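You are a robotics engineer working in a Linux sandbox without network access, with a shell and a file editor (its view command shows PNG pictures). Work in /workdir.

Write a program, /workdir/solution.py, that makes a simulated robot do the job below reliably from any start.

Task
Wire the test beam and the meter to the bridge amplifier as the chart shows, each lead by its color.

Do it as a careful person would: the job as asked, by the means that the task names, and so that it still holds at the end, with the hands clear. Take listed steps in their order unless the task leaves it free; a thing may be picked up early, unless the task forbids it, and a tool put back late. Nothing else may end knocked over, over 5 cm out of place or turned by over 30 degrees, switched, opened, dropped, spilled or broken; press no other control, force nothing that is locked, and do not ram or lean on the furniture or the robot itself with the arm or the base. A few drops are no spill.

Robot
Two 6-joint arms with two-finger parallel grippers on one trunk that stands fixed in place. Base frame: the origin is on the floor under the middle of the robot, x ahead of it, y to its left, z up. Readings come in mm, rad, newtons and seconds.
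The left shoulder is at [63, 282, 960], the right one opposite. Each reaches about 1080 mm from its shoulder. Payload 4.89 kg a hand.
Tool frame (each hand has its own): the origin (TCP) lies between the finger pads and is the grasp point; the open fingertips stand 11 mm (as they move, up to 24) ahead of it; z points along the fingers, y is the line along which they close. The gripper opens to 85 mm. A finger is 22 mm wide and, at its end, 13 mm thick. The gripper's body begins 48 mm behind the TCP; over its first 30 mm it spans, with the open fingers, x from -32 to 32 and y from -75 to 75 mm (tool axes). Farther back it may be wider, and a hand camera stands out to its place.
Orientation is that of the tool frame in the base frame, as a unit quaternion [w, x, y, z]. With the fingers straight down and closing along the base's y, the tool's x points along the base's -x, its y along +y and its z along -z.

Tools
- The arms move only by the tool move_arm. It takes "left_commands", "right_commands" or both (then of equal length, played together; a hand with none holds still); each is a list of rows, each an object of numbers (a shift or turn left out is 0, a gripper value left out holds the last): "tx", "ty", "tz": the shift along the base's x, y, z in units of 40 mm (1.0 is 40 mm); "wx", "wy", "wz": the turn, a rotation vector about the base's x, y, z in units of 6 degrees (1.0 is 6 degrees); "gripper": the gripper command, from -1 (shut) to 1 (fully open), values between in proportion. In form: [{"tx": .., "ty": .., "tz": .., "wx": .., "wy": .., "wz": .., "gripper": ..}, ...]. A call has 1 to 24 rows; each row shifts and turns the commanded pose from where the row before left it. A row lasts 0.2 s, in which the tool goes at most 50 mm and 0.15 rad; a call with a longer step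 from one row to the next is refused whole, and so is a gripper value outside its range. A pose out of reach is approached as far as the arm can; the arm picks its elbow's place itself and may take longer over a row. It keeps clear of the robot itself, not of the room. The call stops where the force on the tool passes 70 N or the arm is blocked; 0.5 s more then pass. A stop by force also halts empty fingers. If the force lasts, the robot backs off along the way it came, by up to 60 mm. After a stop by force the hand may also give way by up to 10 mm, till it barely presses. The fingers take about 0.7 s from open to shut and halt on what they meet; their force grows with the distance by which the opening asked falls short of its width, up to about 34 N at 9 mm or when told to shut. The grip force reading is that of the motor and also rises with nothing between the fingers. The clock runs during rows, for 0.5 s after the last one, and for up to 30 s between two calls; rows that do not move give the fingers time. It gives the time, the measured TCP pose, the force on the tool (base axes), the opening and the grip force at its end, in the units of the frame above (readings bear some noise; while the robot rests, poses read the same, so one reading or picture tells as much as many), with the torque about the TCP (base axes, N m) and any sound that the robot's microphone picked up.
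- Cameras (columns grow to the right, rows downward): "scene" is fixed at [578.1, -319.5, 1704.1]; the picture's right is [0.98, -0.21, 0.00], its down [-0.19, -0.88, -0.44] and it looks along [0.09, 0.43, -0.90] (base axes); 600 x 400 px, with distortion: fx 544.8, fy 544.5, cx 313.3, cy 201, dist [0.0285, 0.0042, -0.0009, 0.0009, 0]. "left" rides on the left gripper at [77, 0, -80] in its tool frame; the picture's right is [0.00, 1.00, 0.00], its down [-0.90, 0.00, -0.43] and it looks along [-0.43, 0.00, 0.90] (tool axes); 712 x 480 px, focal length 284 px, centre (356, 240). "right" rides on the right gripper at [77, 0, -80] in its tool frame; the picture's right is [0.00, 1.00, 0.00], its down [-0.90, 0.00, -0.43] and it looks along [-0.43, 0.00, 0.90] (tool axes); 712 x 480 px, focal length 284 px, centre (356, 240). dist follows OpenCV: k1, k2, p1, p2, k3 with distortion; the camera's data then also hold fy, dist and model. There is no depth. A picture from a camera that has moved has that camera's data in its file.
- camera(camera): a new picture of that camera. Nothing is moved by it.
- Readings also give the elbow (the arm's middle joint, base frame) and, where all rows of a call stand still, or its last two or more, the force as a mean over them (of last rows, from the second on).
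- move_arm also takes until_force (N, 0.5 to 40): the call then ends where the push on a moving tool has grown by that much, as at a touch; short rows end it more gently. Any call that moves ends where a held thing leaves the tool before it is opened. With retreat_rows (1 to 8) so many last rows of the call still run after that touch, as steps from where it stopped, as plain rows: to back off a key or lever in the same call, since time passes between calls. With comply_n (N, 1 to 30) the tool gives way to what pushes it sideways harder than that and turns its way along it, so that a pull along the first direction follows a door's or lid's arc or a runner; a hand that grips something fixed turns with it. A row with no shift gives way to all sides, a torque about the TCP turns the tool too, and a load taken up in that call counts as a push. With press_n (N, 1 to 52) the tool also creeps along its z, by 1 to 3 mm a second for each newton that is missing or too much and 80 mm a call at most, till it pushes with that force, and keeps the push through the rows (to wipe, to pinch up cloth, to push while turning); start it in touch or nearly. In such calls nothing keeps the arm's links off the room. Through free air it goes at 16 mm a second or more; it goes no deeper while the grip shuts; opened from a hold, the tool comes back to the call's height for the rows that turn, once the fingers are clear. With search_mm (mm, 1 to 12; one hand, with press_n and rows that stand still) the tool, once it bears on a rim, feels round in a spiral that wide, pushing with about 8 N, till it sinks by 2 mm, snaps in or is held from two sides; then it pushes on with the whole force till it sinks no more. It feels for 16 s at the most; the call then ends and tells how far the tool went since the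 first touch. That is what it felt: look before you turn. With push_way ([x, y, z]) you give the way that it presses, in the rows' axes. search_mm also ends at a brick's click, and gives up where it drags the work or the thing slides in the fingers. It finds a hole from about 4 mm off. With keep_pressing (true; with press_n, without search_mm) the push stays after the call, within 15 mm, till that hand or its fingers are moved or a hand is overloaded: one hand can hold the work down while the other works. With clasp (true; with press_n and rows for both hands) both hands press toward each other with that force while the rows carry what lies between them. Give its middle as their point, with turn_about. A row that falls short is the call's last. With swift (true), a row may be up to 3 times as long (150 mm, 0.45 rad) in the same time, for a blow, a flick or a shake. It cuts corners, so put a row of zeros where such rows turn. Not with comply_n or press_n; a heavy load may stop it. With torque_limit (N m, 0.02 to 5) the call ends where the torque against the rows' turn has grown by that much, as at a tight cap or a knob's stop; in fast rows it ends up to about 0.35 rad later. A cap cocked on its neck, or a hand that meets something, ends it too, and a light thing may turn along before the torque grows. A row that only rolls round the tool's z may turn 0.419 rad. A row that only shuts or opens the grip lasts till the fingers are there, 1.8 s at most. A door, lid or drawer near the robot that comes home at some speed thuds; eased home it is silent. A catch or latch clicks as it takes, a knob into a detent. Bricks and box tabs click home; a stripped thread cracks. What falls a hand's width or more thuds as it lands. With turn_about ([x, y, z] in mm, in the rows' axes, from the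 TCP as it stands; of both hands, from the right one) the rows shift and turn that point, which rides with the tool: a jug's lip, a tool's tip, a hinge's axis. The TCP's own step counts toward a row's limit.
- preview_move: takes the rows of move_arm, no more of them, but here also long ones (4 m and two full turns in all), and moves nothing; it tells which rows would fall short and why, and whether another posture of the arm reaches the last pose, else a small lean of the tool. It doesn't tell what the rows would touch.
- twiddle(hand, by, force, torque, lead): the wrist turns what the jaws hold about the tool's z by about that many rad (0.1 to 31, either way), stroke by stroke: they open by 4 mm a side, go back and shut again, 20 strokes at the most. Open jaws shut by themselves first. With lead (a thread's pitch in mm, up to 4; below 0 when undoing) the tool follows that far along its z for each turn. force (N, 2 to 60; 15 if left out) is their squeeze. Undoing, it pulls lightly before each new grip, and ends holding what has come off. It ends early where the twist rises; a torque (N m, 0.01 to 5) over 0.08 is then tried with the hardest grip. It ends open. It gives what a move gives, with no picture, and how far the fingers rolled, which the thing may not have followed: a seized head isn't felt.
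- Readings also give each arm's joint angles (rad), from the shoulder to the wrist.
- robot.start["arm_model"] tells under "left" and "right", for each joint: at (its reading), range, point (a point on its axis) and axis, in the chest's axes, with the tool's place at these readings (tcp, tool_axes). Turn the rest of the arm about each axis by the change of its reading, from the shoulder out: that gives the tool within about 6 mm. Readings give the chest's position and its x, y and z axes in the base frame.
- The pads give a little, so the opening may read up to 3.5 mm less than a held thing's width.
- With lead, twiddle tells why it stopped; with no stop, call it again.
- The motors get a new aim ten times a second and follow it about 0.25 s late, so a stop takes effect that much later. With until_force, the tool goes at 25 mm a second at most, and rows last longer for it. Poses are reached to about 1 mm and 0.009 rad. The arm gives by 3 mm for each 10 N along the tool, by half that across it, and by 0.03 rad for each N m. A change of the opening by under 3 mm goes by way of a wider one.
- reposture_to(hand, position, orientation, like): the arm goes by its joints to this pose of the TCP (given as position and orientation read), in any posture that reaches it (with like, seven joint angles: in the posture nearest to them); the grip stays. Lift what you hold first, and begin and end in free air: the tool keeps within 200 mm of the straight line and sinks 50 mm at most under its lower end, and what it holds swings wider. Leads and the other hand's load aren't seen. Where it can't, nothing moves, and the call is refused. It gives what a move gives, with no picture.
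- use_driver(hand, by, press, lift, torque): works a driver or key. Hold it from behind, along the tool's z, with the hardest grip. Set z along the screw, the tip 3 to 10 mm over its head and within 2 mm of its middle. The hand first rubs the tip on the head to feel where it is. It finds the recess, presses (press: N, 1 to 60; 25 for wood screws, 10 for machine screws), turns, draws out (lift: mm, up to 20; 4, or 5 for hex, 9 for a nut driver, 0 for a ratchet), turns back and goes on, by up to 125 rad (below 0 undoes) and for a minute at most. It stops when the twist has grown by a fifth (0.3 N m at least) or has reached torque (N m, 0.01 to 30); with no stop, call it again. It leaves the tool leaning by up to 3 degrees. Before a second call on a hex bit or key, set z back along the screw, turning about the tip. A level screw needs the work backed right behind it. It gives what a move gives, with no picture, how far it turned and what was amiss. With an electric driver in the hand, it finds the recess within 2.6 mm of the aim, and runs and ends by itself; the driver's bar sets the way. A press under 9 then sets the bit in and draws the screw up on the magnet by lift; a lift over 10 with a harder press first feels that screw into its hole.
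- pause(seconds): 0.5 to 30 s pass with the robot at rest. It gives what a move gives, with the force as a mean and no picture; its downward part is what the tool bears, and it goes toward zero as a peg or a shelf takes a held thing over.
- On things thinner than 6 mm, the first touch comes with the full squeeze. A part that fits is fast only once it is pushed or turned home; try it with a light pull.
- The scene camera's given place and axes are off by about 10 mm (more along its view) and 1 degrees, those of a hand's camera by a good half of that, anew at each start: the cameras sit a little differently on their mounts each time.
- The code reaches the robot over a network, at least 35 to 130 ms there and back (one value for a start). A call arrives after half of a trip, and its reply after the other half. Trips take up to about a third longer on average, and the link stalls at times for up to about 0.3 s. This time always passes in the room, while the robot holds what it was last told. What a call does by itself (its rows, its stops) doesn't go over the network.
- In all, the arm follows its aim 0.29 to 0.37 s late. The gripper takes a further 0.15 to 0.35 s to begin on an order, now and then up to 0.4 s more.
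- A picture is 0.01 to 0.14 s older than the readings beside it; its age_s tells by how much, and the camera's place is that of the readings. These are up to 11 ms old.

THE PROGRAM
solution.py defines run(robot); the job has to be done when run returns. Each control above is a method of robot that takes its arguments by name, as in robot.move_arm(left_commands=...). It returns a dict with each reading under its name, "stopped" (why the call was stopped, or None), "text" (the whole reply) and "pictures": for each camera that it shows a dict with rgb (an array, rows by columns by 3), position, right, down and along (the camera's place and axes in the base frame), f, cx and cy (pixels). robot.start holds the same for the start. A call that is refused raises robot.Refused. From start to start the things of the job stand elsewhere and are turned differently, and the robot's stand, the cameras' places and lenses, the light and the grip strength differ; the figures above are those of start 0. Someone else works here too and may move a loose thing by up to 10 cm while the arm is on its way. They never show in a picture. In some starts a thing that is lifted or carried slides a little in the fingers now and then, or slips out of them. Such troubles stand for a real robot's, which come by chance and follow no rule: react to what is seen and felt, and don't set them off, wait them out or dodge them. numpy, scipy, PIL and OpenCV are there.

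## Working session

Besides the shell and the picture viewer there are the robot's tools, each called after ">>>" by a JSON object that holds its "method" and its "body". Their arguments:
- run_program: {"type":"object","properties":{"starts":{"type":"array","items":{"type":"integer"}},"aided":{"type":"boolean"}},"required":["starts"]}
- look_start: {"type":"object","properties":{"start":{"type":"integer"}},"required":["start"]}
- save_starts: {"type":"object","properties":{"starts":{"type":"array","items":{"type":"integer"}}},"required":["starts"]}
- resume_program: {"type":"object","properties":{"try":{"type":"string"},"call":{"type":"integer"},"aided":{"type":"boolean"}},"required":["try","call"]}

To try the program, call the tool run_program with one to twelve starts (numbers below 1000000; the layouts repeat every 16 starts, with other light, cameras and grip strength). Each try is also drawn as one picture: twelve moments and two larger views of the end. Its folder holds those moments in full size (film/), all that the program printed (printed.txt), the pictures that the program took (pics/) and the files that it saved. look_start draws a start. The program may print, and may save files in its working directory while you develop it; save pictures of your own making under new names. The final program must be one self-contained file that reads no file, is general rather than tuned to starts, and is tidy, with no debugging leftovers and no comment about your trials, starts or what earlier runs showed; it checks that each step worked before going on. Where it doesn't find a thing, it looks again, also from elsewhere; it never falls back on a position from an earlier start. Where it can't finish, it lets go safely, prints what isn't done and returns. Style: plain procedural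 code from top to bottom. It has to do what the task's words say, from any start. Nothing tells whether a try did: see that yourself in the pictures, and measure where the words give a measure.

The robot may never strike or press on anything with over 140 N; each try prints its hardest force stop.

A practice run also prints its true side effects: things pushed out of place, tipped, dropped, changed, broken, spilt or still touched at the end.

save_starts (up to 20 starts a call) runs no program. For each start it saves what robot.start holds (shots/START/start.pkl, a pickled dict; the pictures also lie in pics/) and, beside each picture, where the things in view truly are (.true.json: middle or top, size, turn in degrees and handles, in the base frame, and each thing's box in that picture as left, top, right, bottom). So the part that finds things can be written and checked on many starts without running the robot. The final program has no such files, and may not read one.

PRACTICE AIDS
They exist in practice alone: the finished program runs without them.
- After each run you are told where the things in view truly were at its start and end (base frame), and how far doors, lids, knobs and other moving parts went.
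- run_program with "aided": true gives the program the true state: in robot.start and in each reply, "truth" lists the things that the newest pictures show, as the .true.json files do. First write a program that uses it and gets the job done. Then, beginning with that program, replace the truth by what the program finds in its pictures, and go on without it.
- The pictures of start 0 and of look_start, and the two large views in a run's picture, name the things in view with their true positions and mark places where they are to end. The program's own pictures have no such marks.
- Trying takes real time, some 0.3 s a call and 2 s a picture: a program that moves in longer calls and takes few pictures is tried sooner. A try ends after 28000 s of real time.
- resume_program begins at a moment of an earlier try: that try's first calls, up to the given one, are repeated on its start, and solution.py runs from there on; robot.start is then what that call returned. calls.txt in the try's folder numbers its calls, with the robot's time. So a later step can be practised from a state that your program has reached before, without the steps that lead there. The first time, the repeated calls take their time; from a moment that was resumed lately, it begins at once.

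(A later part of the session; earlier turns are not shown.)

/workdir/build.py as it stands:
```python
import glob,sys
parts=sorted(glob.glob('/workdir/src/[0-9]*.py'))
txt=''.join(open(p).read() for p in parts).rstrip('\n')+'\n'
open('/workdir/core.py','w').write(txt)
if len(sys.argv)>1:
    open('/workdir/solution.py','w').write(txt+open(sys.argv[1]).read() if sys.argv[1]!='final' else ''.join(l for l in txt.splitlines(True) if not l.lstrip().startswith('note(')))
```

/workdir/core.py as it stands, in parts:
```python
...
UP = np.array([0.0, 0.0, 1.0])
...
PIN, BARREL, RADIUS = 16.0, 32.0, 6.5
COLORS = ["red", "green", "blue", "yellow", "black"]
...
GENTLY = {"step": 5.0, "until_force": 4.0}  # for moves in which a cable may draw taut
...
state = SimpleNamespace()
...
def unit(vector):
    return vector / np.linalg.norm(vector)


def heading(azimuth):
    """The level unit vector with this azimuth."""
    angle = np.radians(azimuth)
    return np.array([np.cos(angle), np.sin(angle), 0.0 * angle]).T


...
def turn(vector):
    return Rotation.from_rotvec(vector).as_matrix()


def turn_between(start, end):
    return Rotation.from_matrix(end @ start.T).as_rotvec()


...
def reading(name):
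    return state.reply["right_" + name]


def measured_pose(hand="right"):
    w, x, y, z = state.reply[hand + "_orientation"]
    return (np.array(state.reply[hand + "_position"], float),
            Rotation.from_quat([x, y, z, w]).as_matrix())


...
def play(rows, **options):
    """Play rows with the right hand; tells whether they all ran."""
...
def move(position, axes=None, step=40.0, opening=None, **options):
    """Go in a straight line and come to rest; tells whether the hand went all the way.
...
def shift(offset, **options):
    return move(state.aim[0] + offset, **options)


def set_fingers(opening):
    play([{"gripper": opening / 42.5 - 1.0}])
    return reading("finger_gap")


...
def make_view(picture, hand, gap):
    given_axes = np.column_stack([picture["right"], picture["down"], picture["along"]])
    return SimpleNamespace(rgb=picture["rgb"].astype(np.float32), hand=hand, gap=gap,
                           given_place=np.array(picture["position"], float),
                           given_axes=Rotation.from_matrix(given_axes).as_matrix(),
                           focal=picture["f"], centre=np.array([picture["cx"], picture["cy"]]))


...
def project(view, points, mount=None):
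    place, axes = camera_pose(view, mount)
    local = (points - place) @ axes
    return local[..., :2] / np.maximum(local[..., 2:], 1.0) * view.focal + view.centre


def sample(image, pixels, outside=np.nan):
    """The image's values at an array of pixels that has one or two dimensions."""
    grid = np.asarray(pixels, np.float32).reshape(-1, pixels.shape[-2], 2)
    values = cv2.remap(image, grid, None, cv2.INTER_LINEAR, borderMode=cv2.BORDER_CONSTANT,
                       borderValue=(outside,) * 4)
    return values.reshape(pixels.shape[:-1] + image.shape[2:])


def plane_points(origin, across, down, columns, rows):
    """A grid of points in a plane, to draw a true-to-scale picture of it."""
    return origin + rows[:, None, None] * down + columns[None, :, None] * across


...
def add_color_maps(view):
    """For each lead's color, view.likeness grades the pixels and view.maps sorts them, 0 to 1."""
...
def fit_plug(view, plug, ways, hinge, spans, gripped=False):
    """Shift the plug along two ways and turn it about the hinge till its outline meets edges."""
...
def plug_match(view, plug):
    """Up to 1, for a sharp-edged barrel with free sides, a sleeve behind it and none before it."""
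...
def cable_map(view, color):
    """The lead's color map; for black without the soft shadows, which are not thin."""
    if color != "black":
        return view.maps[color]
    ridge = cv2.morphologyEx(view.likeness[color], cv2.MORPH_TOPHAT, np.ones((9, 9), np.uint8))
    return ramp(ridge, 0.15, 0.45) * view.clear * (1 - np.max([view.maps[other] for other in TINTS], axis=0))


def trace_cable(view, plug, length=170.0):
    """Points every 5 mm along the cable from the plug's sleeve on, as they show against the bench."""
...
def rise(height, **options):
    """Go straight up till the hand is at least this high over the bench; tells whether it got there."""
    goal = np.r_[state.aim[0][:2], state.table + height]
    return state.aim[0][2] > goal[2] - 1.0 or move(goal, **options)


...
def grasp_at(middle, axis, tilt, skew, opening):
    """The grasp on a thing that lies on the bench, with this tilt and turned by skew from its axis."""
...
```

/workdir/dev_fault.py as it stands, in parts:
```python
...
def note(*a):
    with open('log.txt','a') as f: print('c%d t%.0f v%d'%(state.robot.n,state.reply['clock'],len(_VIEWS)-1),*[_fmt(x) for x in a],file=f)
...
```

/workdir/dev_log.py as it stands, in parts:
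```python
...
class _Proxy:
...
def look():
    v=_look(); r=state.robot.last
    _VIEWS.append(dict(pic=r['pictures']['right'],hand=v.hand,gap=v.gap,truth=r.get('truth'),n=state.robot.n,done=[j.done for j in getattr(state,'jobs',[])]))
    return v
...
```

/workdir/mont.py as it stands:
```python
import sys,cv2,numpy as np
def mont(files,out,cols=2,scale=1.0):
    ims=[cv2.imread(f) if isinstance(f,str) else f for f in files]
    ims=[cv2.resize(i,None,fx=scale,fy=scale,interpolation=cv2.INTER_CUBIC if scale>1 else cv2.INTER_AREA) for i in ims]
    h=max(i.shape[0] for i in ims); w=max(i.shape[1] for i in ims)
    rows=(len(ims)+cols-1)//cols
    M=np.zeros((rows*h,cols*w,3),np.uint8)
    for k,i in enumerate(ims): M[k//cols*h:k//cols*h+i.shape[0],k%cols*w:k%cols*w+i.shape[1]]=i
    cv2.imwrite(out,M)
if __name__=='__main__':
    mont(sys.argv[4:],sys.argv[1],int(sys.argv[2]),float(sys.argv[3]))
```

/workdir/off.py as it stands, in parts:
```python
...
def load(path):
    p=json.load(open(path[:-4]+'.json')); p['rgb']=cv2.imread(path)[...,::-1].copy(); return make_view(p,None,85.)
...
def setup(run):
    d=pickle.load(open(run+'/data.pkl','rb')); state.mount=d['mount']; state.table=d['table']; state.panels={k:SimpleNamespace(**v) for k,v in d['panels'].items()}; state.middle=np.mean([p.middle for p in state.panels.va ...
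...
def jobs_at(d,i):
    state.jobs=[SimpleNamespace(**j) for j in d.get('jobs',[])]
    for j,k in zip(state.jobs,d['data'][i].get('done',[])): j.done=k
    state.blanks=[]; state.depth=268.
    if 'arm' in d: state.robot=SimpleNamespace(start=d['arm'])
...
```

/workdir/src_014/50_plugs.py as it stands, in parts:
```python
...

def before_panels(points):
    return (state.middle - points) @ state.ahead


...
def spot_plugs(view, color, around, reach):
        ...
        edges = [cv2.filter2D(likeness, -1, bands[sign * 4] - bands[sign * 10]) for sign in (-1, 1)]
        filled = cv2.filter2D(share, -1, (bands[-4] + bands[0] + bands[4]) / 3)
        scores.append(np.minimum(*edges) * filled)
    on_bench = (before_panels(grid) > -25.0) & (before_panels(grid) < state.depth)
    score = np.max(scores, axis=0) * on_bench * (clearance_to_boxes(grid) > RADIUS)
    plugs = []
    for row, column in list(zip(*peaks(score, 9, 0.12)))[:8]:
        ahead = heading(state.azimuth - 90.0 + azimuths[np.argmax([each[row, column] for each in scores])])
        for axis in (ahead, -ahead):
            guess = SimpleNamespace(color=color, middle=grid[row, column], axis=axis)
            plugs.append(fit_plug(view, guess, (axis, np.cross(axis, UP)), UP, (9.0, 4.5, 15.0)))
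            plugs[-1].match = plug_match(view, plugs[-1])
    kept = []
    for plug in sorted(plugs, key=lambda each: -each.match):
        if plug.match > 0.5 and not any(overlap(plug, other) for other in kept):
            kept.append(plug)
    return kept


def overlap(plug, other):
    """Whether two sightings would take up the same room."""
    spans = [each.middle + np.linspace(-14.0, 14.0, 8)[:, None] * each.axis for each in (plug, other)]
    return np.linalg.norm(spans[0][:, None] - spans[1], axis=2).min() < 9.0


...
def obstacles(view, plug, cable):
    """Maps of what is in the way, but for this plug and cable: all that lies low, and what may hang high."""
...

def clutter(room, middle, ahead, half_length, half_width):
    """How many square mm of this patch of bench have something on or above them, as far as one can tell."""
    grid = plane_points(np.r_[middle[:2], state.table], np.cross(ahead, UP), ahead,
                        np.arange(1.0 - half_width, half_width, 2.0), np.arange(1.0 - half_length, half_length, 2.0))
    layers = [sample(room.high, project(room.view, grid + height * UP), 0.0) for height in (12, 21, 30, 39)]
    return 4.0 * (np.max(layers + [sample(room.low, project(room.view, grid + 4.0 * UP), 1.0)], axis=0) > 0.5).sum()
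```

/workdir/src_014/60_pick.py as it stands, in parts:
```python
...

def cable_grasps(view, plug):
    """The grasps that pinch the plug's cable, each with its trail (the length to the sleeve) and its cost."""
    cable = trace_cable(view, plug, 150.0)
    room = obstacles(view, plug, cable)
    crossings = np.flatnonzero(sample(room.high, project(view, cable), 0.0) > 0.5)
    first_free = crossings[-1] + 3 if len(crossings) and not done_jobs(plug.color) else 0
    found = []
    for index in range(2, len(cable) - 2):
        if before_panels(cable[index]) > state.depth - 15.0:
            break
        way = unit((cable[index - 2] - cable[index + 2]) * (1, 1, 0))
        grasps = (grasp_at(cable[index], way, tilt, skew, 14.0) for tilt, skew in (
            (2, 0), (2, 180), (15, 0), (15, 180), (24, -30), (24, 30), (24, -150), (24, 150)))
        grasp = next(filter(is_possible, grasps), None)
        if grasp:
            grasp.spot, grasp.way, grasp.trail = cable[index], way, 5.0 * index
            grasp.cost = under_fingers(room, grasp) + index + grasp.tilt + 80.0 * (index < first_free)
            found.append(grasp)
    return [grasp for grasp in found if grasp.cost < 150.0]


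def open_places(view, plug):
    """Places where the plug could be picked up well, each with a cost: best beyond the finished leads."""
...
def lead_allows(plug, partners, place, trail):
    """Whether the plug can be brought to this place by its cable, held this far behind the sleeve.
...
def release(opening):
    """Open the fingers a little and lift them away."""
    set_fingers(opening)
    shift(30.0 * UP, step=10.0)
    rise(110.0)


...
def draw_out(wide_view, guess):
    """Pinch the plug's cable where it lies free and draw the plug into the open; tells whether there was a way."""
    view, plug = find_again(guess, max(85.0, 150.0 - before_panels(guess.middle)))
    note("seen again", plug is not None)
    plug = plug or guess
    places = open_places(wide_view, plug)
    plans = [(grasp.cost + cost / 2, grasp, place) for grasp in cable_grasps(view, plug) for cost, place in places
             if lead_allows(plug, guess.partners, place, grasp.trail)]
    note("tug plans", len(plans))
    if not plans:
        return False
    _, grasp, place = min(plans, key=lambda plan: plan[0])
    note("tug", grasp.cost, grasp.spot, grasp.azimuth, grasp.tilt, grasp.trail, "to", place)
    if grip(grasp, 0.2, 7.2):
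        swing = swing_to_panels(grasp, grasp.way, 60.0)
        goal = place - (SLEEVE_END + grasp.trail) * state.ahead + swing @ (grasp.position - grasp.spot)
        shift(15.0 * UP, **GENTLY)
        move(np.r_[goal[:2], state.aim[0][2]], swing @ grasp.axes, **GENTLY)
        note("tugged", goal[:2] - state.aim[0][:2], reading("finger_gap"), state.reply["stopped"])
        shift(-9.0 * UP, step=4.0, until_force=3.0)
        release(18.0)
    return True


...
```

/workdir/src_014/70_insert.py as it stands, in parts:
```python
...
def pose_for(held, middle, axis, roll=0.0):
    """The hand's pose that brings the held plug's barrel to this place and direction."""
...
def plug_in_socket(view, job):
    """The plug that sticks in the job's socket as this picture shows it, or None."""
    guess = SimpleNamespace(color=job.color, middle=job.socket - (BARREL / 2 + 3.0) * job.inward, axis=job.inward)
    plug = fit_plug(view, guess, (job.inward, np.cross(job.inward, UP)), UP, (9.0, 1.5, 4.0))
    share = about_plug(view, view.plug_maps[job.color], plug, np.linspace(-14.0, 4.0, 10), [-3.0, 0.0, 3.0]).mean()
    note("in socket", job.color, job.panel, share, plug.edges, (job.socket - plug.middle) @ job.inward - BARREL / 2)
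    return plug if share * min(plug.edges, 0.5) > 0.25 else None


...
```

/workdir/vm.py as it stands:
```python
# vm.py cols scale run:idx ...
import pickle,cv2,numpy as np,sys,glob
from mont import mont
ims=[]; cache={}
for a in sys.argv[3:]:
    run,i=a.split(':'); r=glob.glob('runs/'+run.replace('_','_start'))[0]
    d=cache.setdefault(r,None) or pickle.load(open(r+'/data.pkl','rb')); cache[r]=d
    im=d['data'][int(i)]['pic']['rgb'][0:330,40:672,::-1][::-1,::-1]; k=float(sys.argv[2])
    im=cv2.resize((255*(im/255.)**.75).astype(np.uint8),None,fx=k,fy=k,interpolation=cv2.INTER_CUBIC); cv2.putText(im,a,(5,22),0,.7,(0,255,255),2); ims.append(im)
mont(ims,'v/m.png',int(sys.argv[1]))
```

View /workdir/v/m.png

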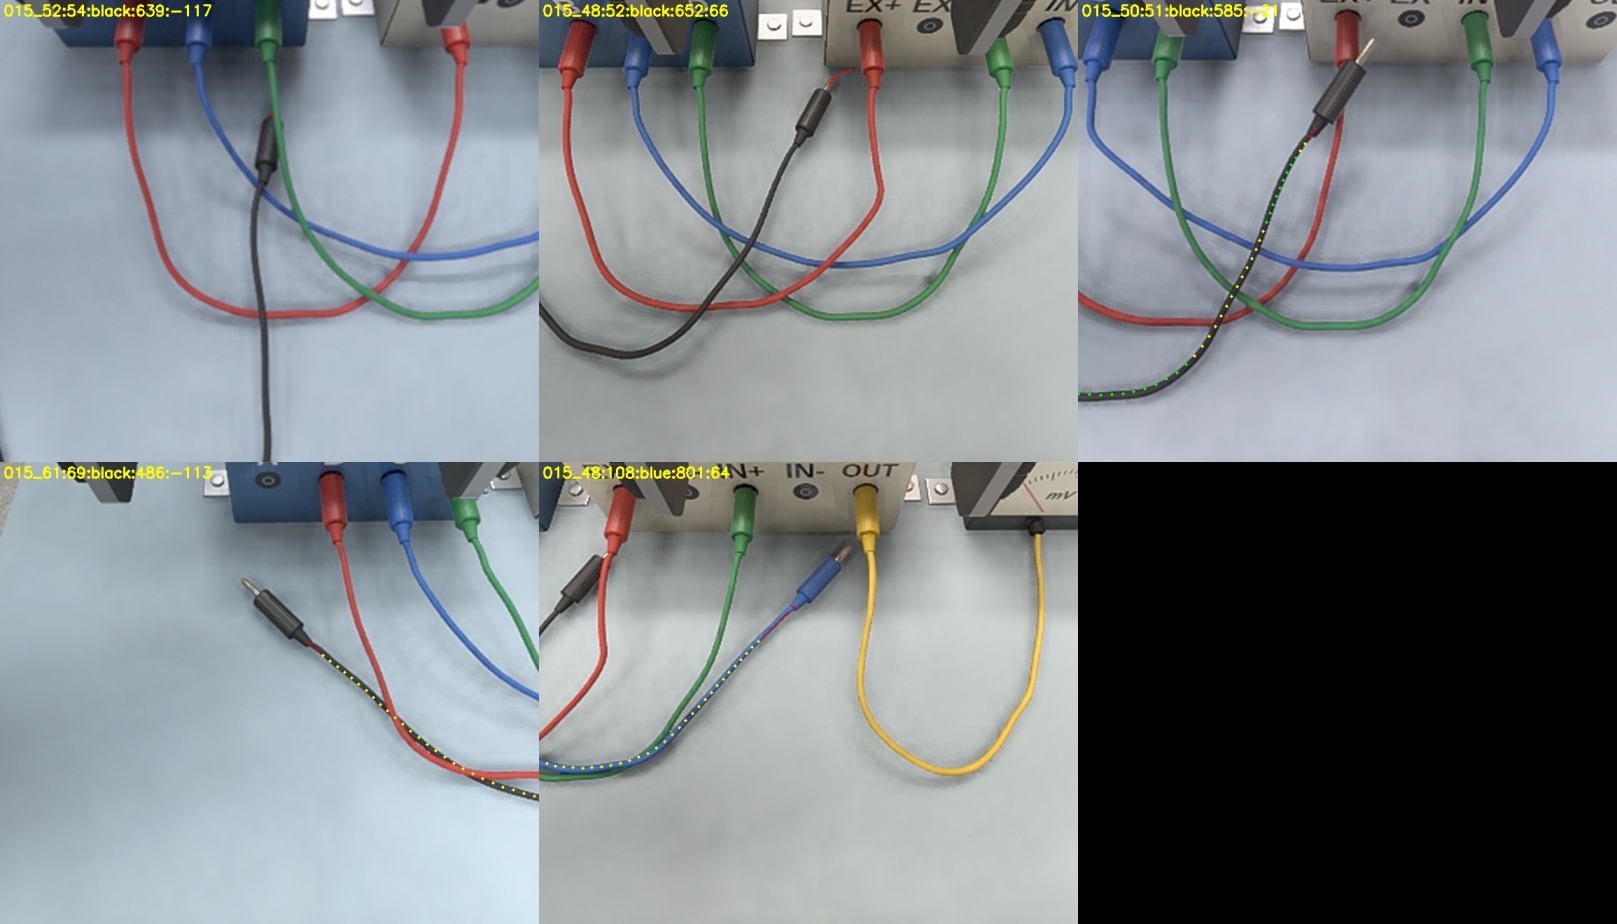

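```bash
cd /workdir && grep -n -v "pairs\|leads (" runs/015_start50/log.txt | sed -n 38,80p | cut -c1-200; python3 - <<'E'
import pickle,numpy as np
d=pickle.load(open('runs/015_start50/data.pkl','rb'))
n=d['data'][51]['n']
for r in d['log']:
    if n<=r[0]<=n+22: print(r)
E
```

```text
47:c173 t273 v29 seen again True
48:c173 t273 v29 tug plans 481
49:c173 t273 v29 tug 22.0 [721.1 -174.1 741.5] 118.8 2 100.0 to [642.0 -94.8 746.0]
50:c178 t284 v29 touch 0.39
51:c182 t292 v29 tugged [0.01 -0.04] 1.60 None
53:c190 t302 v30 lead blue (([648.8 -102.0] 82.2 0.93) ([536.2 -164.4] 100.9 0.93))
54:c193 t308 v31 grasp [648.9 -101.0 746.0] 82.8 0.94 (15 82.8) mess 0.00
55:c198 t319 v31 touch 0.24
56:c203 t325 v32 seen -0.55 side 0.77 tip -1.53 edges 0.76
57:c212 t340 v32 snap 15.9 [-1.00 -14.2 -0.30]
58:c212 t340 v32 home [0.57 0.10 -0.14] 0 0
59:c212 t340 v32 outcome blue amplifier True
61:c219 t349 v33 lead blue (([536.2 -164.7] 101.2 0.88))
62:c222 t356 v34 grasp [536.1 -163.9 746.0] 100.3 0.85 (15 100.3) mess 176.0
63:c225 t359 v35 seen again True
64:c225 t359 v35 tug plans 444
65:c225 t359 v35 tug 4.00 [546.8 -196.6 743.2] 130.3 2 10.0 to [552.1 -184.6 746.0]
66:c230 t370 v35 touch 0.29
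67:c234 t376 v35 tugged [0.10 -0.10] 2.30 None
69:c242 t385 v36 lead blue (([534.5 -192.7] 130.7 0.92))
70:c245 t392 v37 grasp [534.4 -192.3 746.0] 130.7 0.92 (15 130.7) mess 0.00
71:c250 t403 v37 touch 0.24
72:c255 t410 v38 seen -0.62 side -0.06 tip -2.33 edges 0.65
73:c264 t428 v38 snap 15.0 [1.10 -8.30 0.00]
74:c264 t428 v38 home [0.36 -0.84 0.24] 0 0
75:c264 t428 v38 outcome blue beam True
77:c271 t436 v39 lead green (([748.5 -66.4] 104.1 0.91) ([683.5 -83.7] 102.4 0.82))
78:c274 t442 v40 seen again True
79:c274 t442 v40 tug plans 1757
80:c274 t442 v40 tug 4.00 [692.0 -116.3 743.2] 105.8 2 10.0 to [682.7 -184.8 746.0]
81:c279 t453 v40 touch 0.49
82:c283 t462 v40 tugged [0.21 -0.19] 1.80 None
84:c291 t472 v41 lead green (([748.0 -68.4] 100.9 0.93) ([647.0 -181.8] 140.7 0.92))
85:c294 t478 v42 grasp [748.4 -67.4 746.0] 101.8 0.94 (15 101.8) mess 0.00
86:c299 t488 v42 touch 0.34
87:c304 t495 v43 seen -0.90 side 0.45 tip -2.33 edges 0.59
88:c313 t511 v43 snap 16.5 [0.70 -14.5 0.50]
89:c313 t511 v43 home [0.37 0.60 0.26] 0 0
90:c313 t511 v43 outcome green amplifier True
92:c320 t520 v44 lead green (([634.4 -183.7] 160.9 0.91))
93:c323 t526 v45 grasp [634.4 -183.3 746.0] 160.9 0.91 (15 160.9) mess 0.00
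94:c328 t537 v45 touch 0.44
95:c333 t544 v46 seen -0.41 side -0.62 tip -4.33 edges 0.63
(378, 629.7, [551.7, -71.8, 884.0], [0.0, 0.7, -0.2], 14.2, None)
(379, 631.0, [552.0, -72.6, 825.1], [0.1, 0.3, 0.7], 14.2, None)
(380, 634.6, [551.8, -72.3, 771.0], [-0.1, 0.1, -0.8], 14.2, None)
(381, 636.2, [551.1, -71.6, 764.6], [0.5, 0.2, 0.8], 14.2, "stopped in row 5 (right hand): the force on the tool changed by as much as was asked; the commanded pose now lies on the row's line, as far along as the tool got")
(382, 637.3, [551.1, -71.6, 764.6], [-0.7, 0.1, 3.3], 14.0, None)
(383, 638.4, [550.6, -72.4, 765.8], [-0.4, 0.6, -0.2], 14.5, None)
(384, 639.9, [550.6, -72.4, 765.8], [0.0, 0.1, 0.6], 1.7, None)
(385, 641.4, [550.2, -72.5, 780.9], [-0.4, -0.1, 0.7], 1.7, None)
(386, 644.9, [574.2, -128.6, 781.2], [-1.5, 1.5, 0.1], 1.7, "stopped in row 15 (right hand): the force on the tool changed by as much as was asked; the commanded pose now lies on the row's line, as far along as the tool got")
(387, 646.4, [574.1, -127.7, 772.2], [-1.2, 2.1, 0.7], 1.7, "stopped in row 4 (right hand): the force on the tool changed by as much as was asked; the commanded pose now lies on the row's line, as far along as the tool got")
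(388, 647.7, [574.9, -127.6, 772.5], [-1.2, 2.5, 1.1], 17.9, None)
(389, 649.2, [574.5, -128.2, 802.6], [-0.7, 1.0, -0.4], 17.4, None)
(390, 650.4, [574.4, -126.9, 849.3], [-1.4, 5.9, -2.4], 17.4, None)
(391, 651.5, [574.9, -125.8, 868.7], [0.2, 7.9, -5.1], 17.4, None)
(392, 653.8, [552.6, -125.7, 919.7], [3.8, 15.2, -15.3], 44.3, 'stopped in row 4 (right hand): the force on the tool passed its limit at 81 N (the readings are from after the stop); the commanded pose is now the measured one')
(393, 654.7, [553.2, -124.4, 918.6], [2.4, 12.8, -14.7], 44.3, None)
(395, 660.1, [589.3, -70.3, 889.1], [-0.3, 0.2, 0.7], 85.4, None)
(396, 661.0, [589.3, -70.3, 889.1], [-0.1, 0.1, -0.7], 85.4, None)
(398, 662.7, [591.3, -94.0, 884.7], [-0.6, 0.1, -0.2], 85.4, None)
(399, 663.5, [591.4, -93.9, 884.6], [0.2, -0.3, 0.0], 85.4, None)
```

```bash
cd /workdir && python3 vm.py 2 1.0 015_50:52 015_50:72 015_50:73 012_41:49
```

```text
(no output)
```

View /workdir/v/m.png

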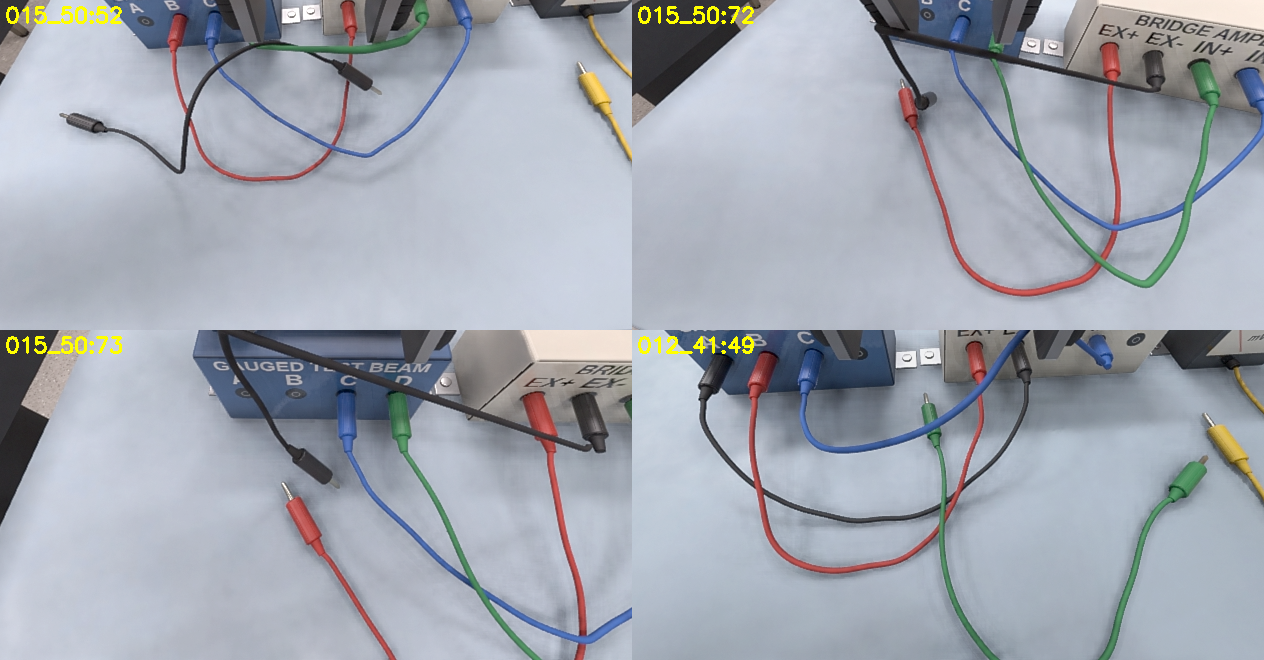

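```bash
cd /workdir && cat > dev_resume.py <<'E'


# ---- development only
import pickle as _pk
def _restore(robot,run):
    d=_pk.load(open('/workdir/runs/'+run+'/data.pkl','rb'))
    state.robot,state.reply=_Proxy(robot),robot.start
    state.robot.start=dict(robot.start,**d['arm'])
    state.mount=d['mount']; state.table=d['table']; state.panels={k:SimpleNamespace(**v) for k,v in d['panels'].items()}
    state.middle=np.mean([p.middle for p in state.panels.values()],0); state.azimuth=np.mean([p.azimuth for p in state.panels.values()])
    state.ahead,state.across=heading(state.azimuth),heading(state.azimuth-90.); state.depth=268.
    state.jobs=[SimpleNamespace(**j) for j in d['jobs']]
    state.aim,state.aim_count=measured_pose(),1
    state.blanks,state.steps=[],dict.fromkeys(COLORS,0)
    return d
def _set_done(d,call):
    e=[e for e in d['data'] if e['n']<=call][-1]
    for j,k in zip(state.jobs,e['done']): j.done=k
def _dump(robot):
    _pk.dump(dict(data=_VIEWS,log=_LOG,mount=state.mount,panels={k:vars(v) for k,v in state.panels.items()},table=state.table,jobs=[vars(j) for j in state.jobs],arm=dict((k,state.robot.start[k]) for k in ('arm_model','chest position'))),open('data.pkl','wb'))
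E
cat > x1.py <<'E'
def run(robot):
    d=_restore(robot,'015_start50'); _set_done(d,388)
    def show(tag): print(tag,np.round(reading('position')),reading('wrist_force'),state.reply['stopped'])
    show('start'); look()
    for k in range(3):
        ok=rise(130.0,**GENTLY); show('rise'); look()
        if ok: break
        pull=np.array(reading('wrist_force'))*(1,1,0)
        shift(30*unit(pull),step=10.0); show('slack'); look()
    rise(200.0,**GENTLY); show('high'); look()
    _dump(robot)
E
cat dev_log.py dev_resume.py x1.py > dev_x.py && python3 build.py dev_x.py; sed -n 385,392p runs/015_start50/calls.txt | cut -c1-200
```

```text
385 641.4 s move_arm
386 644.9 s move_arm
387 646.4 s move_arm
388 647.7 s move_arm
389 649.2 s move_arm
390 650.4 s move_arm
391 651.5 s move_arm
392 653.8 s move_arm
```

>>> {"method": "resume_program", "body": {"try": "015_start50", "call": 388}}

```text
start 50: the program ran to its end; ended at 652 s after 8 calls; force stops 0; side effects: none; picture: runs/017_start50/film.png
truly, at the start (base frame, mm): red lead middle [453.0, -209.0, 743.0]; red plug middle [420.0, -97.0, 746.0], turned -2.0 degrees; red plug middle [492.0, -100.0, 746.0], turned -2.0 degrees; black lead middle [278.0, -194.0, 743.0]; black plug middle [293.0, -79.0, 746.0], turned -25.0 degrees; black plug middle [358.0, -109.0, 746.0], turned -25.0 degrees; green lead middle [740.0, -174.0, 743.0]; green plug middle [678.0, -76.0, 746.0], turned 15.0 degrees; green plug middle [747.0, -58.0, 746.0], turned 15.0 degrees; blue lead middle [582.0, -186.0, 743.0]; blue plug middle [543.0, -76.0, 746.0], turned 2.0 degrees; blue plug middle [614.0, -74.0, 746.0], turned 2.0 degrees; yellow lead middle [848.0, -126.0, 743.0]; yellow plug middle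 [810.0, -82.0, 746.0], turned -2.0 degrees; wiring chart middle [576.0, 274.0, 873.0], turned -8.0 degrees
truly, at the end (base frame, mm): red lead middle [506.0, -105.0, 761.0]; red plug middle [417.0, -4.0, 785.0], turned 0.0 degrees; red plug middle [586.0, -3.0, 785.0], turned 0.0 degrees; black lead middle [454.0, -138.0, 744.0]; black plug middle [310.0, -78.0, 747.0], turned 63.0 degrees; black plug middle [547.0, -23.0, 747.0], turned -19.0 degrees; green lead middle [740.0, -174.0, 743.0]; green plug middle [678.0, -76.0, 747.0], turned 15.0 degrees; green plug middle [746.0, -59.0, 746.0], turned 14.0 degrees; blue lead middle [650.0, -223.0, 742.0]; blue plug middle [550.0, -172.0, 746.0], turned 34.0 degrees; blue plug middle [626.0, -93.0, 747.0], turned 26.0 degrees; yellow lead middle [848.0, -126.0, 743.0]; yellow plug middle [810.0, -82.0, 746.0], turned -2.0 degrees; wiring chart middle [576.0, 274.0, 873.0], turned -8.0 degrees
start [ 598. -183.  772.] [0.6, 0.8, 0.0] None
rise [ 598. -183.  871.] [-0.7, 0.9, 0.1] None
high [ 598. -183.  940.] [-0.2, 0.0, -0.4] None
```

```bash
cd /workdir && diff -r src src_014 && echo "src unchanged"; python3 build.py final; ls runs | tail -6; cat runs/017_start50/printed.txt | head
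```

```text
src unchanged
015_start61
016_start79
016_start80
016_start81
016_start82
017_start50
start [ 598. -183.  772.] [0.6, 0.8, 0.0] None
rise [ 598. -183.  871.] [-0.7, 0.9, 0.1] None
high [ 598. -183.  940.] [-0.2, 0.0, -0.4] None
```

```bash
cd /workdir && python3 - <<'E'
import pickle
d=pickle.load(open('runs/015_start52/data.pkl','rb'))
e=d['data'][54]; print(len(d['data'])); print(e['truth'][:3] if isinstance(e['truth'],list) else e['truth'])
E
cat > t20.py <<'E'
# direction of spotted plugs against the truth, with and without the cable's trace
from off import *
import sys,time
core.note=lambda *a:None
rows=[]
for run in sorted(glob.glob('runs/015_start*')):
    d=setup(run)
    for i,e in enumerate(d['data']):
        if i<13 or not e['truth'] or e['gap']<60: continue
        jobs_at(d,i); v=add_color_maps(make_view(e['pic'],e['hand'],e['gap']))
        for t in e['truth']:
            if not t['name'].endswith('plug') or t['middle'][2]>760: continue
            c=t['name'].split()[0]; m=np.array(t['middle'],float); px=project(v,m)
            if not (20<px[0]<690 and 20<px[1]<280): continue
            az=90+t.get('turn',t.get('turned',0)); ax=heading(az)
            out=[]
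            for axis in (ax,-ax):
                g=SimpleNamespace(color=c,middle=np.r_[m[:2],state.table+RADIUS],axis=axis)
                p=fit_plug(v,g,(axis,np.cross(axis,UP)),UP,(9.,4.5,15.)); out+=[plug_match(v,p),len(trace_cable(v,p,60.))]
            rows.append((run[-2:],i,c,m[:2].round(),round(az),*out))
pickle.dump(rows,open('v/t20.pkl','wb')); print(len(rows))
E
echo
```

```text
324
[{'name': 'red lead', 'centre': [651.0, -156.0, 761.0], 'corners': [[736.0, -86.0, 785.0], [567.0, -85.0, 785.0], [597.0, -184.0, 754.0], [700.0, -183.0, 744.0]], 'top_z': 785.0}, {'name': 'red plug', 'centre': [567.0, -53.0, 785.0], 'size': [13.0, 13.0, 48.0], 'yaw': 0.0, 'tilt': 90, 'foot_top_z': [778.0, 792.0]}, {'name': 'red plug', 'centre': [736.0, -54.0, 785.0], 'size': [13.0, 13.0, 48.0], 'yaw': 0.0, 'tilt': 90, 'foot_top_z': [778.0, 792.0]}]
```

```bash
cd /workdir && sed -i "s/t\['middle'\]/t['centre']/g; s/t.get('turn',t.get('turned',0))/t['yaw']/" t20.py && sed -i "s/if i<13 or/if i<13 or i>130 or/" t20.py && time python3 t20.py && python3 - <<'E'
import pickle,numpy as np
R=pickle.load(open('/workdir/v/t20.pkl','rb'))
A=np.array([r[5:] for r in R],float)
seen=np.maximum(A[:,0],A[:,2])>0.5
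print('seen',seen.sum(),'of',len(A))
old=A[:,2]>A[:,0]
for w in (0.01,0.02,0.03,0.05):
    new=A[:,2]*(1+w*A[:,3])>A[:,0]*(1+w*A[:,1]); print(w,'old wrong',(old&seen).sum(),'new wrong',(new&seen).sum(),'newly wrong',(new&~old&seen).sum())
new=A[:,2]*(1+.03*A[:,3])>A[:,0]*(1+.03*A[:,1])
last=None
for r,o,n,s in zip(R,old,new,seen):
    if s and (o or n):
        key=(r[0],r[2],tuple(r[3]))
        if key!=last: print(r[:5],np.round(r[5:],2),o,n)
        last=key
E
```

```text
1405
seen 1384 of 1405
0.01 old wrong 75 new wrong 54 newly wrong 0
0.02 old wrong 75 new wrong 29 newly wrong 0
0.03 old wrong 75 new wrong 24 newly wrong 2
0.05 old wrong 75 new wrong 18 newly wrong 4
('48', 43, 'black', array([379.,  70.]), 58) [0.68 1.   0.69 2.  ] True True
('48', 51, 'black', array([656.,  74.]), 67) [ 0.76 13.    0.76  1.  ] True False
('50', 93, 'black', array([396., -41.]), 72) [ 0.71 13.    0.79  2.  ] True False
('52', 52, 'black', array([ 640., -109.]), 81) [ 0.45 13.    0.55  1.  ] True False
('52', 61, 'black', array([ 641., -105.]), 86) [ 0.48 13.    0.69  1.  ] True True
('52', 73, 'black', array([ 461., -175.]), 130) [0.52 1.   0.51 2.  ] False True
('52', 75, 'black', array([ 641., -105.]), 86) [ 0.57 13.    0.61  1.  ] True False
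('52', 84, 'black', array([ 461., -175.]), 130) [0.6 1.  0.6 2. ] True True
('52', 86, 'black', array([ 641., -105.]), 86) [ 0.53 13.    0.65  1.  ] True False
('52', 93, 'black', array([ 461., -175.]), 130) [0.54 1.   0.54 2.  ] True True
('52', 98, 'black', array([ 641., -105.]), 86) [ 0.47 13.    0.71  1.  ] True True
('52', 122, 'black', array([ 639., -105.]), 82) [0.46 1.   0.62 1.  ] True True
('53', 20, 'black', array([388.,  21.]), 67) [0.68 1.   0.66 2.  ] False True
('53', 31, 'black', array([454.,  -6.]), 67) [0.47 1.   0.51 2.  ] True True
('56', 14, 'black', array([ 419., -109.]), 76) [0.74 1.   0.79 1.  ] True True
('61', 14, 'black', array([ 427., -184.]), 87) [0.71 1.   0.85 2.  ] True True
('61', 14, 'black', array([ 497., -189.]), 87) [0.73 1.   0.83 2.  ] True True
real	5m31.079s
user	4m40.260s
sys	0m2.840s
```

```bash
cd /workdir && cat > t21.py <<'E'
from off import *
from mont import mont
import sys
core.note=lambda *a:None
ims=[]
for a in sys.argv[1:]:
    run,i,c,x,y=a.split(':'); i=int(i)
    d=setup('runs/'+run.replace('_','_start')); jobs_at(d,i); e=d['data'][i]
    v=add_color_maps(make_view(e['pic'],e['hand'],e['gap']))
    g=plane_points(np.array([float(x),float(y)-15,746.]),state.across,-state.ahead,np.arange(-50,50,.4),np.arange(-60,60,.4)); px=project(v,g)
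    a1=(255*(sample(v.rgb,px,0.)/255.)**.75).astype(np.uint8)[...,::-1].copy()
    a2=np.dstack([(255*sample(m,px,0.)).astype(np.uint8) for m in (v.maps[c],cable_map(v,c),1-v.clear)])
    cv2.putText(a1,a[:16],(5,22),0,.6,(0,255,255),2); ims.append(np.vstack([a1,a2]))
mont(ims,'v/m.png',6)
E
python3 t21.py 015_48:43:black:379:70 015_52:84:black:461:-175 015_53:31:black:454:-6 015_56:14:black:419:-109 015_61:14:black:427:-184 015_52:98:black:641:-105
```

```text
(no output)
```

View /workdir/v/m.png

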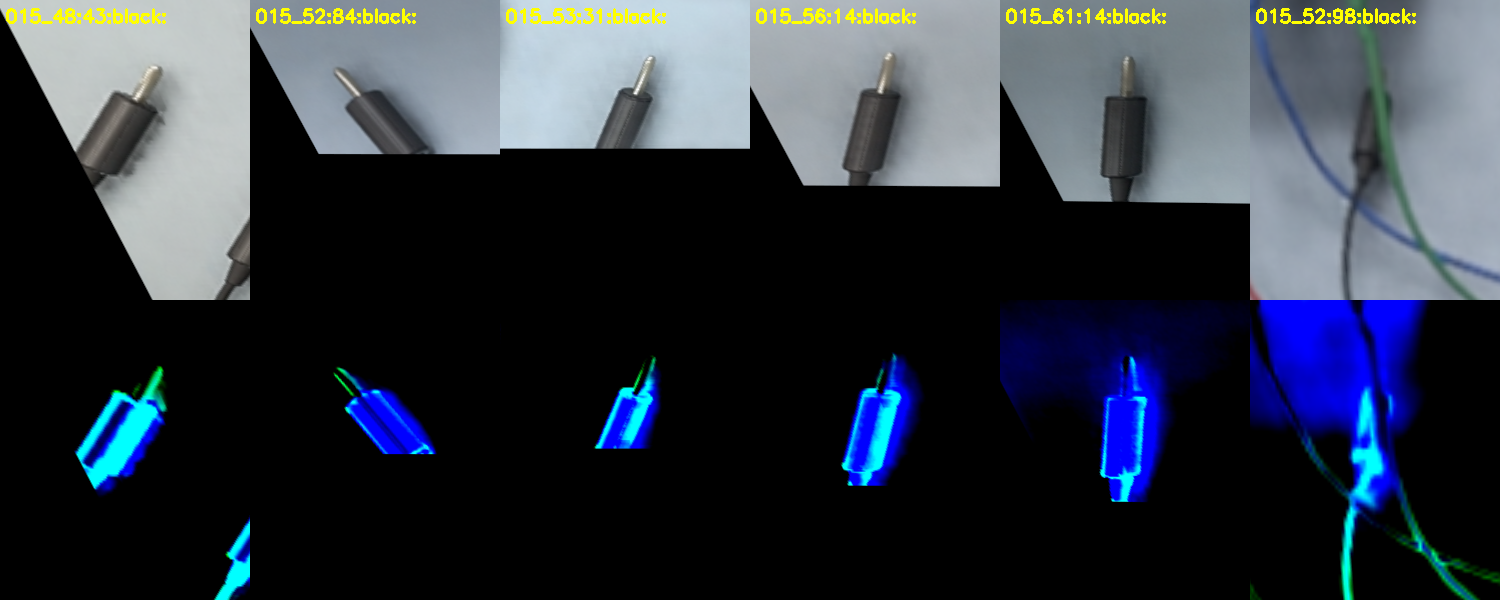

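```bash
cd /workdir && python3 - <<'E'
import re
def sub(path,old,new):
    s=open(path).read(); assert s.count(old)==1,(path,old,s.count(old)); open(path,'w').write(s.replace(old,new))

sub('src/50_plugs.py','''        for axis in (ahead, -ahead):
            guess = SimpleNamespace(color=color, middle=grid[row, column], axis=axis)
            plugs.append(fit_plug(view, guess, (axis, np.cross(axis, UP)), UP, (9.0, 4.5, 15.0)))
            plugs[-1].match = plug_match(view, plugs[-1])
    kept = []
    for plug in sorted(plugs, key=lambda each: -each.match):
        if plug.match > 0.5 and not any(overlap(plug, other) for other in kept):
''','''        plugs.append(fit_either_way(view, color, grid[row, column], ahead))
    kept = []
    for plug in sorted(plugs, key=lambda each: -each.match):
        if plug.match > 0.5 and not any(overlap(plug, other) for other in kept):
''')
sub('src/50_plugs.py','''def before_panels(points):''','''def fit_either_way(view, color, middle, line):
    """The plug that lies about here along this line; its outline and its cable tell which way it points."""
    plugs = [fit_plug(view, SimpleNamespace(color=color, middle=middle, axis=axis),
                      (axis, np.cross(axis, UP)), UP, (9.0, 4.5, 15.0)) for axis in (line, -line)]
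    matches = np.array([plug_match(view, plug) for plug in plugs])
    cables = np.array([len(trace_cable(view, plug, 60.0)) for plug in plugs])
    plug = plugs[np.argmax(matches * (1.0 + 0.05 * cables))]
    plug.match = matches.max()
    return plug


def before_panels(points):''')

sub('src/50_plugs.py','''def clutter(room, middle, ahead, half_length, half_width):''','''def hangs_above(room, points):
    """For each of these points on the bench, whether a finished lead may hang above it."""
    return np.max([sample(room.high, project(room.view, points + height * UP), 0.0)
                   for height in (12, 21, 30, 39)], axis=0) > 0.5


def clutter(room, middle, ahead, half_length, half_width):''')
sub('src/50_plugs.py','''    layers = [sample(room.high, project(room.view, grid + height * UP), 0.0) for height in (12, 21, 30, 39)]
    return 4.0 * (np.max(layers + [sample(room.low, project(room.view, grid + 4.0 * UP), 1.0)], axis=0) > 0.5).sum()
''','''    lies_on = sample(room.low, project(room.view, grid + 4.0 * UP), 1.0) > 0.5
    return 4.0 * (lies_on | hangs_above(room, grid)).sum()
''')

sub('src/60_pick.py','''def cable_grasps(view, plug):
    """The grasps that pinch the plug's cable, each with its trail (the length to the sleeve) and its cost."""
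    cable = trace_cable(view, plug, 150.0)
    room = obstacles(view, plug, cable)
    crossings = np.flatnonzero(sample(room.high, project(view, cable), 0.0) > 0.5)
''','''def cable_grasps(room, plug, cable):
    """The grasps that pinch the plug's cable, each with its trail (the length to the sleeve) and its cost."""
    crossings = np.flatnonzero(sample(room.high, project(room.view, cable), 0.0) > 0.5)
''')
sub('src/60_pick.py','''    """Open the fingers a little and lift them away."""
    set_fingers(opening)
    shift(30.0 * UP, step=10.0)
    rise(110.0)
''','''    """Open the fingers a little and lift them away; a cable that catches on them gets slack till it drops."""
    set_fingers(opening)
    for _ in range(4):
        if rise(190.0, **GENTLY):
            break
        note("caught", reading("position"), reading("wrist_force"))
        shift(30.0 * unit(np.array(reading("wrist_force")) + 0.5 * state.ahead), **GENTLY)
''')
sub('src/60_pick.py','''    places = open_places(wide_view, plug)
    plans = [(grasp.cost + cost / 2, grasp, place) for grasp in cable_grasps(view, plug) for cost, place in places
             if lead_allows(plug, guess.partners, place, grasp.trail)]
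''','''    cable = trace_cable(view, plug, 150.0)
    room, places = obstacles(view, plug, cable), open_places(wide_view, plug)
    plans = [(grasp.cost + cost / 2, grasp, place) for grasp in cable_grasps(room, plug, cable)
             for cost, place in places if lead_allows(plug, guess.partners, place, grasp.trail)]
''')
sub('src/60_pick.py','''        shift(15.0 * UP, **GENTLY)
        move(np.r_[goal[:2], state.aim[0][2]], swing @ grasp.axes, **GENTLY)
        note("tugged", goal[:2] - state.aim[0][:2], reading("finger_gap"), state.reply["stopped"])
        shift(-9.0 * UP, step=4.0, until_force=3.0)
        release(18.0)
''','''        path = np.linspace(grasp.spot, np.r_[goal[:2], grasp.spot[2]], 80)
        lift = 60.0 if hangs_above(room, path).any() else 15.0
        shift(lift * UP, **GENTLY)
        if not move(np.r_[goal[:2], state.aim[0][2]], swing @ grasp.axes, **GENTLY):
            shift(15.0 * unit((grasp.position - goal) * (1, 1, 0)), **GENTLY)
        note("tugged", lift, goal[:2] - state.aim[0][:2], reading("finger_gap"))
        move(np.r_[state.aim[0][:2], grasp.position[2] + 6.0], step=4.0, until_force=3.0)
        release(18.0)
''')
sub('src/70_insert.py','''plug if share * min(plug.edges, 0.5) > 0.25 else None''','''plug if share > 0.8 and plug.edges > 0.37 else None''')
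E
python3 build.py; python3 lint.py; grep -h "in socket" runs/01[345]_start*/log.txt | awk '{print $8,$9,$10,$6}' | sort -n | awk '$1<0.9 || $2<0.55' | head -60
```

```text
unused top: {'run'}
0.00 0.11 -0.00 blue
0.00 0.11 -0.00 blue
0.00 0.11 0.35 blue
0.02 0.04 3.61 green
0.13 0.22 -2.47 black
0.16 0.21 -2.47 black
0.29 0.24 -0.34 black
0.31 0.22 -2.64 black
0.31 0.25 -0.52 black
0.32 0.24 -2.82 black
0.33 0.24 -2.82 black
0.41 0.14 13.6 red
0.43 0.16 14.4 blue
0.43 0.18 14.1 blue
0.43 0.24 -0.52 black
0.44 0.23 -0.34 black
0.45 0.18 14.4 blue
0.45 0.24 -2.29 black
0.45 0.25 -0.53 black
0.47 0.25 -0.53 black
0.48 0.24 -1.95 black
0.49 0.24 -2.29 black
0.73 0.26 -1.95 black
0.73 0.26 -2.03 black
0.74 0.26 -1.84 black
0.91 0.24 -0.16 black
0.93 0.25 -0.34 black
0.94 0.25 -0.35 black
1.00 0.49 4.32 blue
1.00 0.50 -0.45 blue
1.00 0.51 -1.32 blue
1.00 0.52 -0.53 blue
1.00 0.52 -0.53 blue
1.00 0.53 -2.04 red
1.00 0.54 -1.14 blue
1.00 0.54 -1.50 red
1.00 0.54 -2.02 red
1.00 0.54 0.18 blue
```

```bash
cd /workdir && sed -i 's/plug if share > 0.8 and plug.edges > 0.37 else None/plug if share * plug.edges > 0.33 else None/' src/70_insert.py && cat > fault2.py <<'E'

import os as _os
_rng=np.random.default_rng(int(_os.getcwd().rsplit('start',1)[-1])+1000)
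_drops=set(_rng.choice(9,3,replace=False).tolist()); _count=[0]; _snagged=[]
_plug_in=plug_in
def plug_in(held,job):
    k=_count[0]; _count[0]+=1
    if k not in _drops: return _plug_in(held,job)
    position,axes=pose_for(held,job.socket-BARREL/2*job.inward,job.inward)
    goal=position-(PIN+10.0)*job.inward+25.0*UP; f=_rng.uniform(0.3,1.0)
    p,a=state.aim
    move(p+f*(goal-p),turn(f*turn_between(a,axes))@a,**GENTLY)
    set_fingers(30.0); play([{},{},{}]); set_fingers(0.0)
    note("FAULT drop",job.color,job.panel,f,state.aim[0],reading("finger_gap"))
    return False
_check=check_sockets
def check_sockets():
    if not _snagged and all(j.done for j in state.jobs):
        _snagged.append(1)
        for k in range(3):
            spot=state.middle-85*state.ahead+_rng.uniform(-40,20)*state.across
            g=grasp_at(spot,heading(state.azimuth+_rng.uniform(-40,40)),2,0,2.0)
            rise(140.0); move(np.r_[g.position[:2],state.aim[0][2]],g.axes,opening=2.0)
            if move(g.position+15*UP,**GENTLY):
                shift(-120*state.ahead+_rng.uniform(-50,50)*state.across,**GENTLY)
                shift(-9*UP,step=4.0,until_force=3.0)
            note("FAULT snag",reading("position"),reading("wrist_force"))
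            release(18.0); note("released",reading("position"),reading("wrist_force")); look()
    return _check()
E
cat dev_log.py fault2.py > dev_fault2.py && python3 build.py dev_fault2.py && python3 -c "import solution"
```

```text
Traceback (most recent call last):
  File "<string>", line 1, in <module>
    import solution
  File "/workdir/solution.py", line 1351, in <module>
    _rng=np.random.default_rng(int(_os.getcwd().rsplit('start',1)[-1])+1000)
                               ~~~^^^^^^^^^^^^^^^^^^^^^^^^^^^^^^^^^^^^
ValueError: invalid literal for int() with base 10: '/workdir'
```

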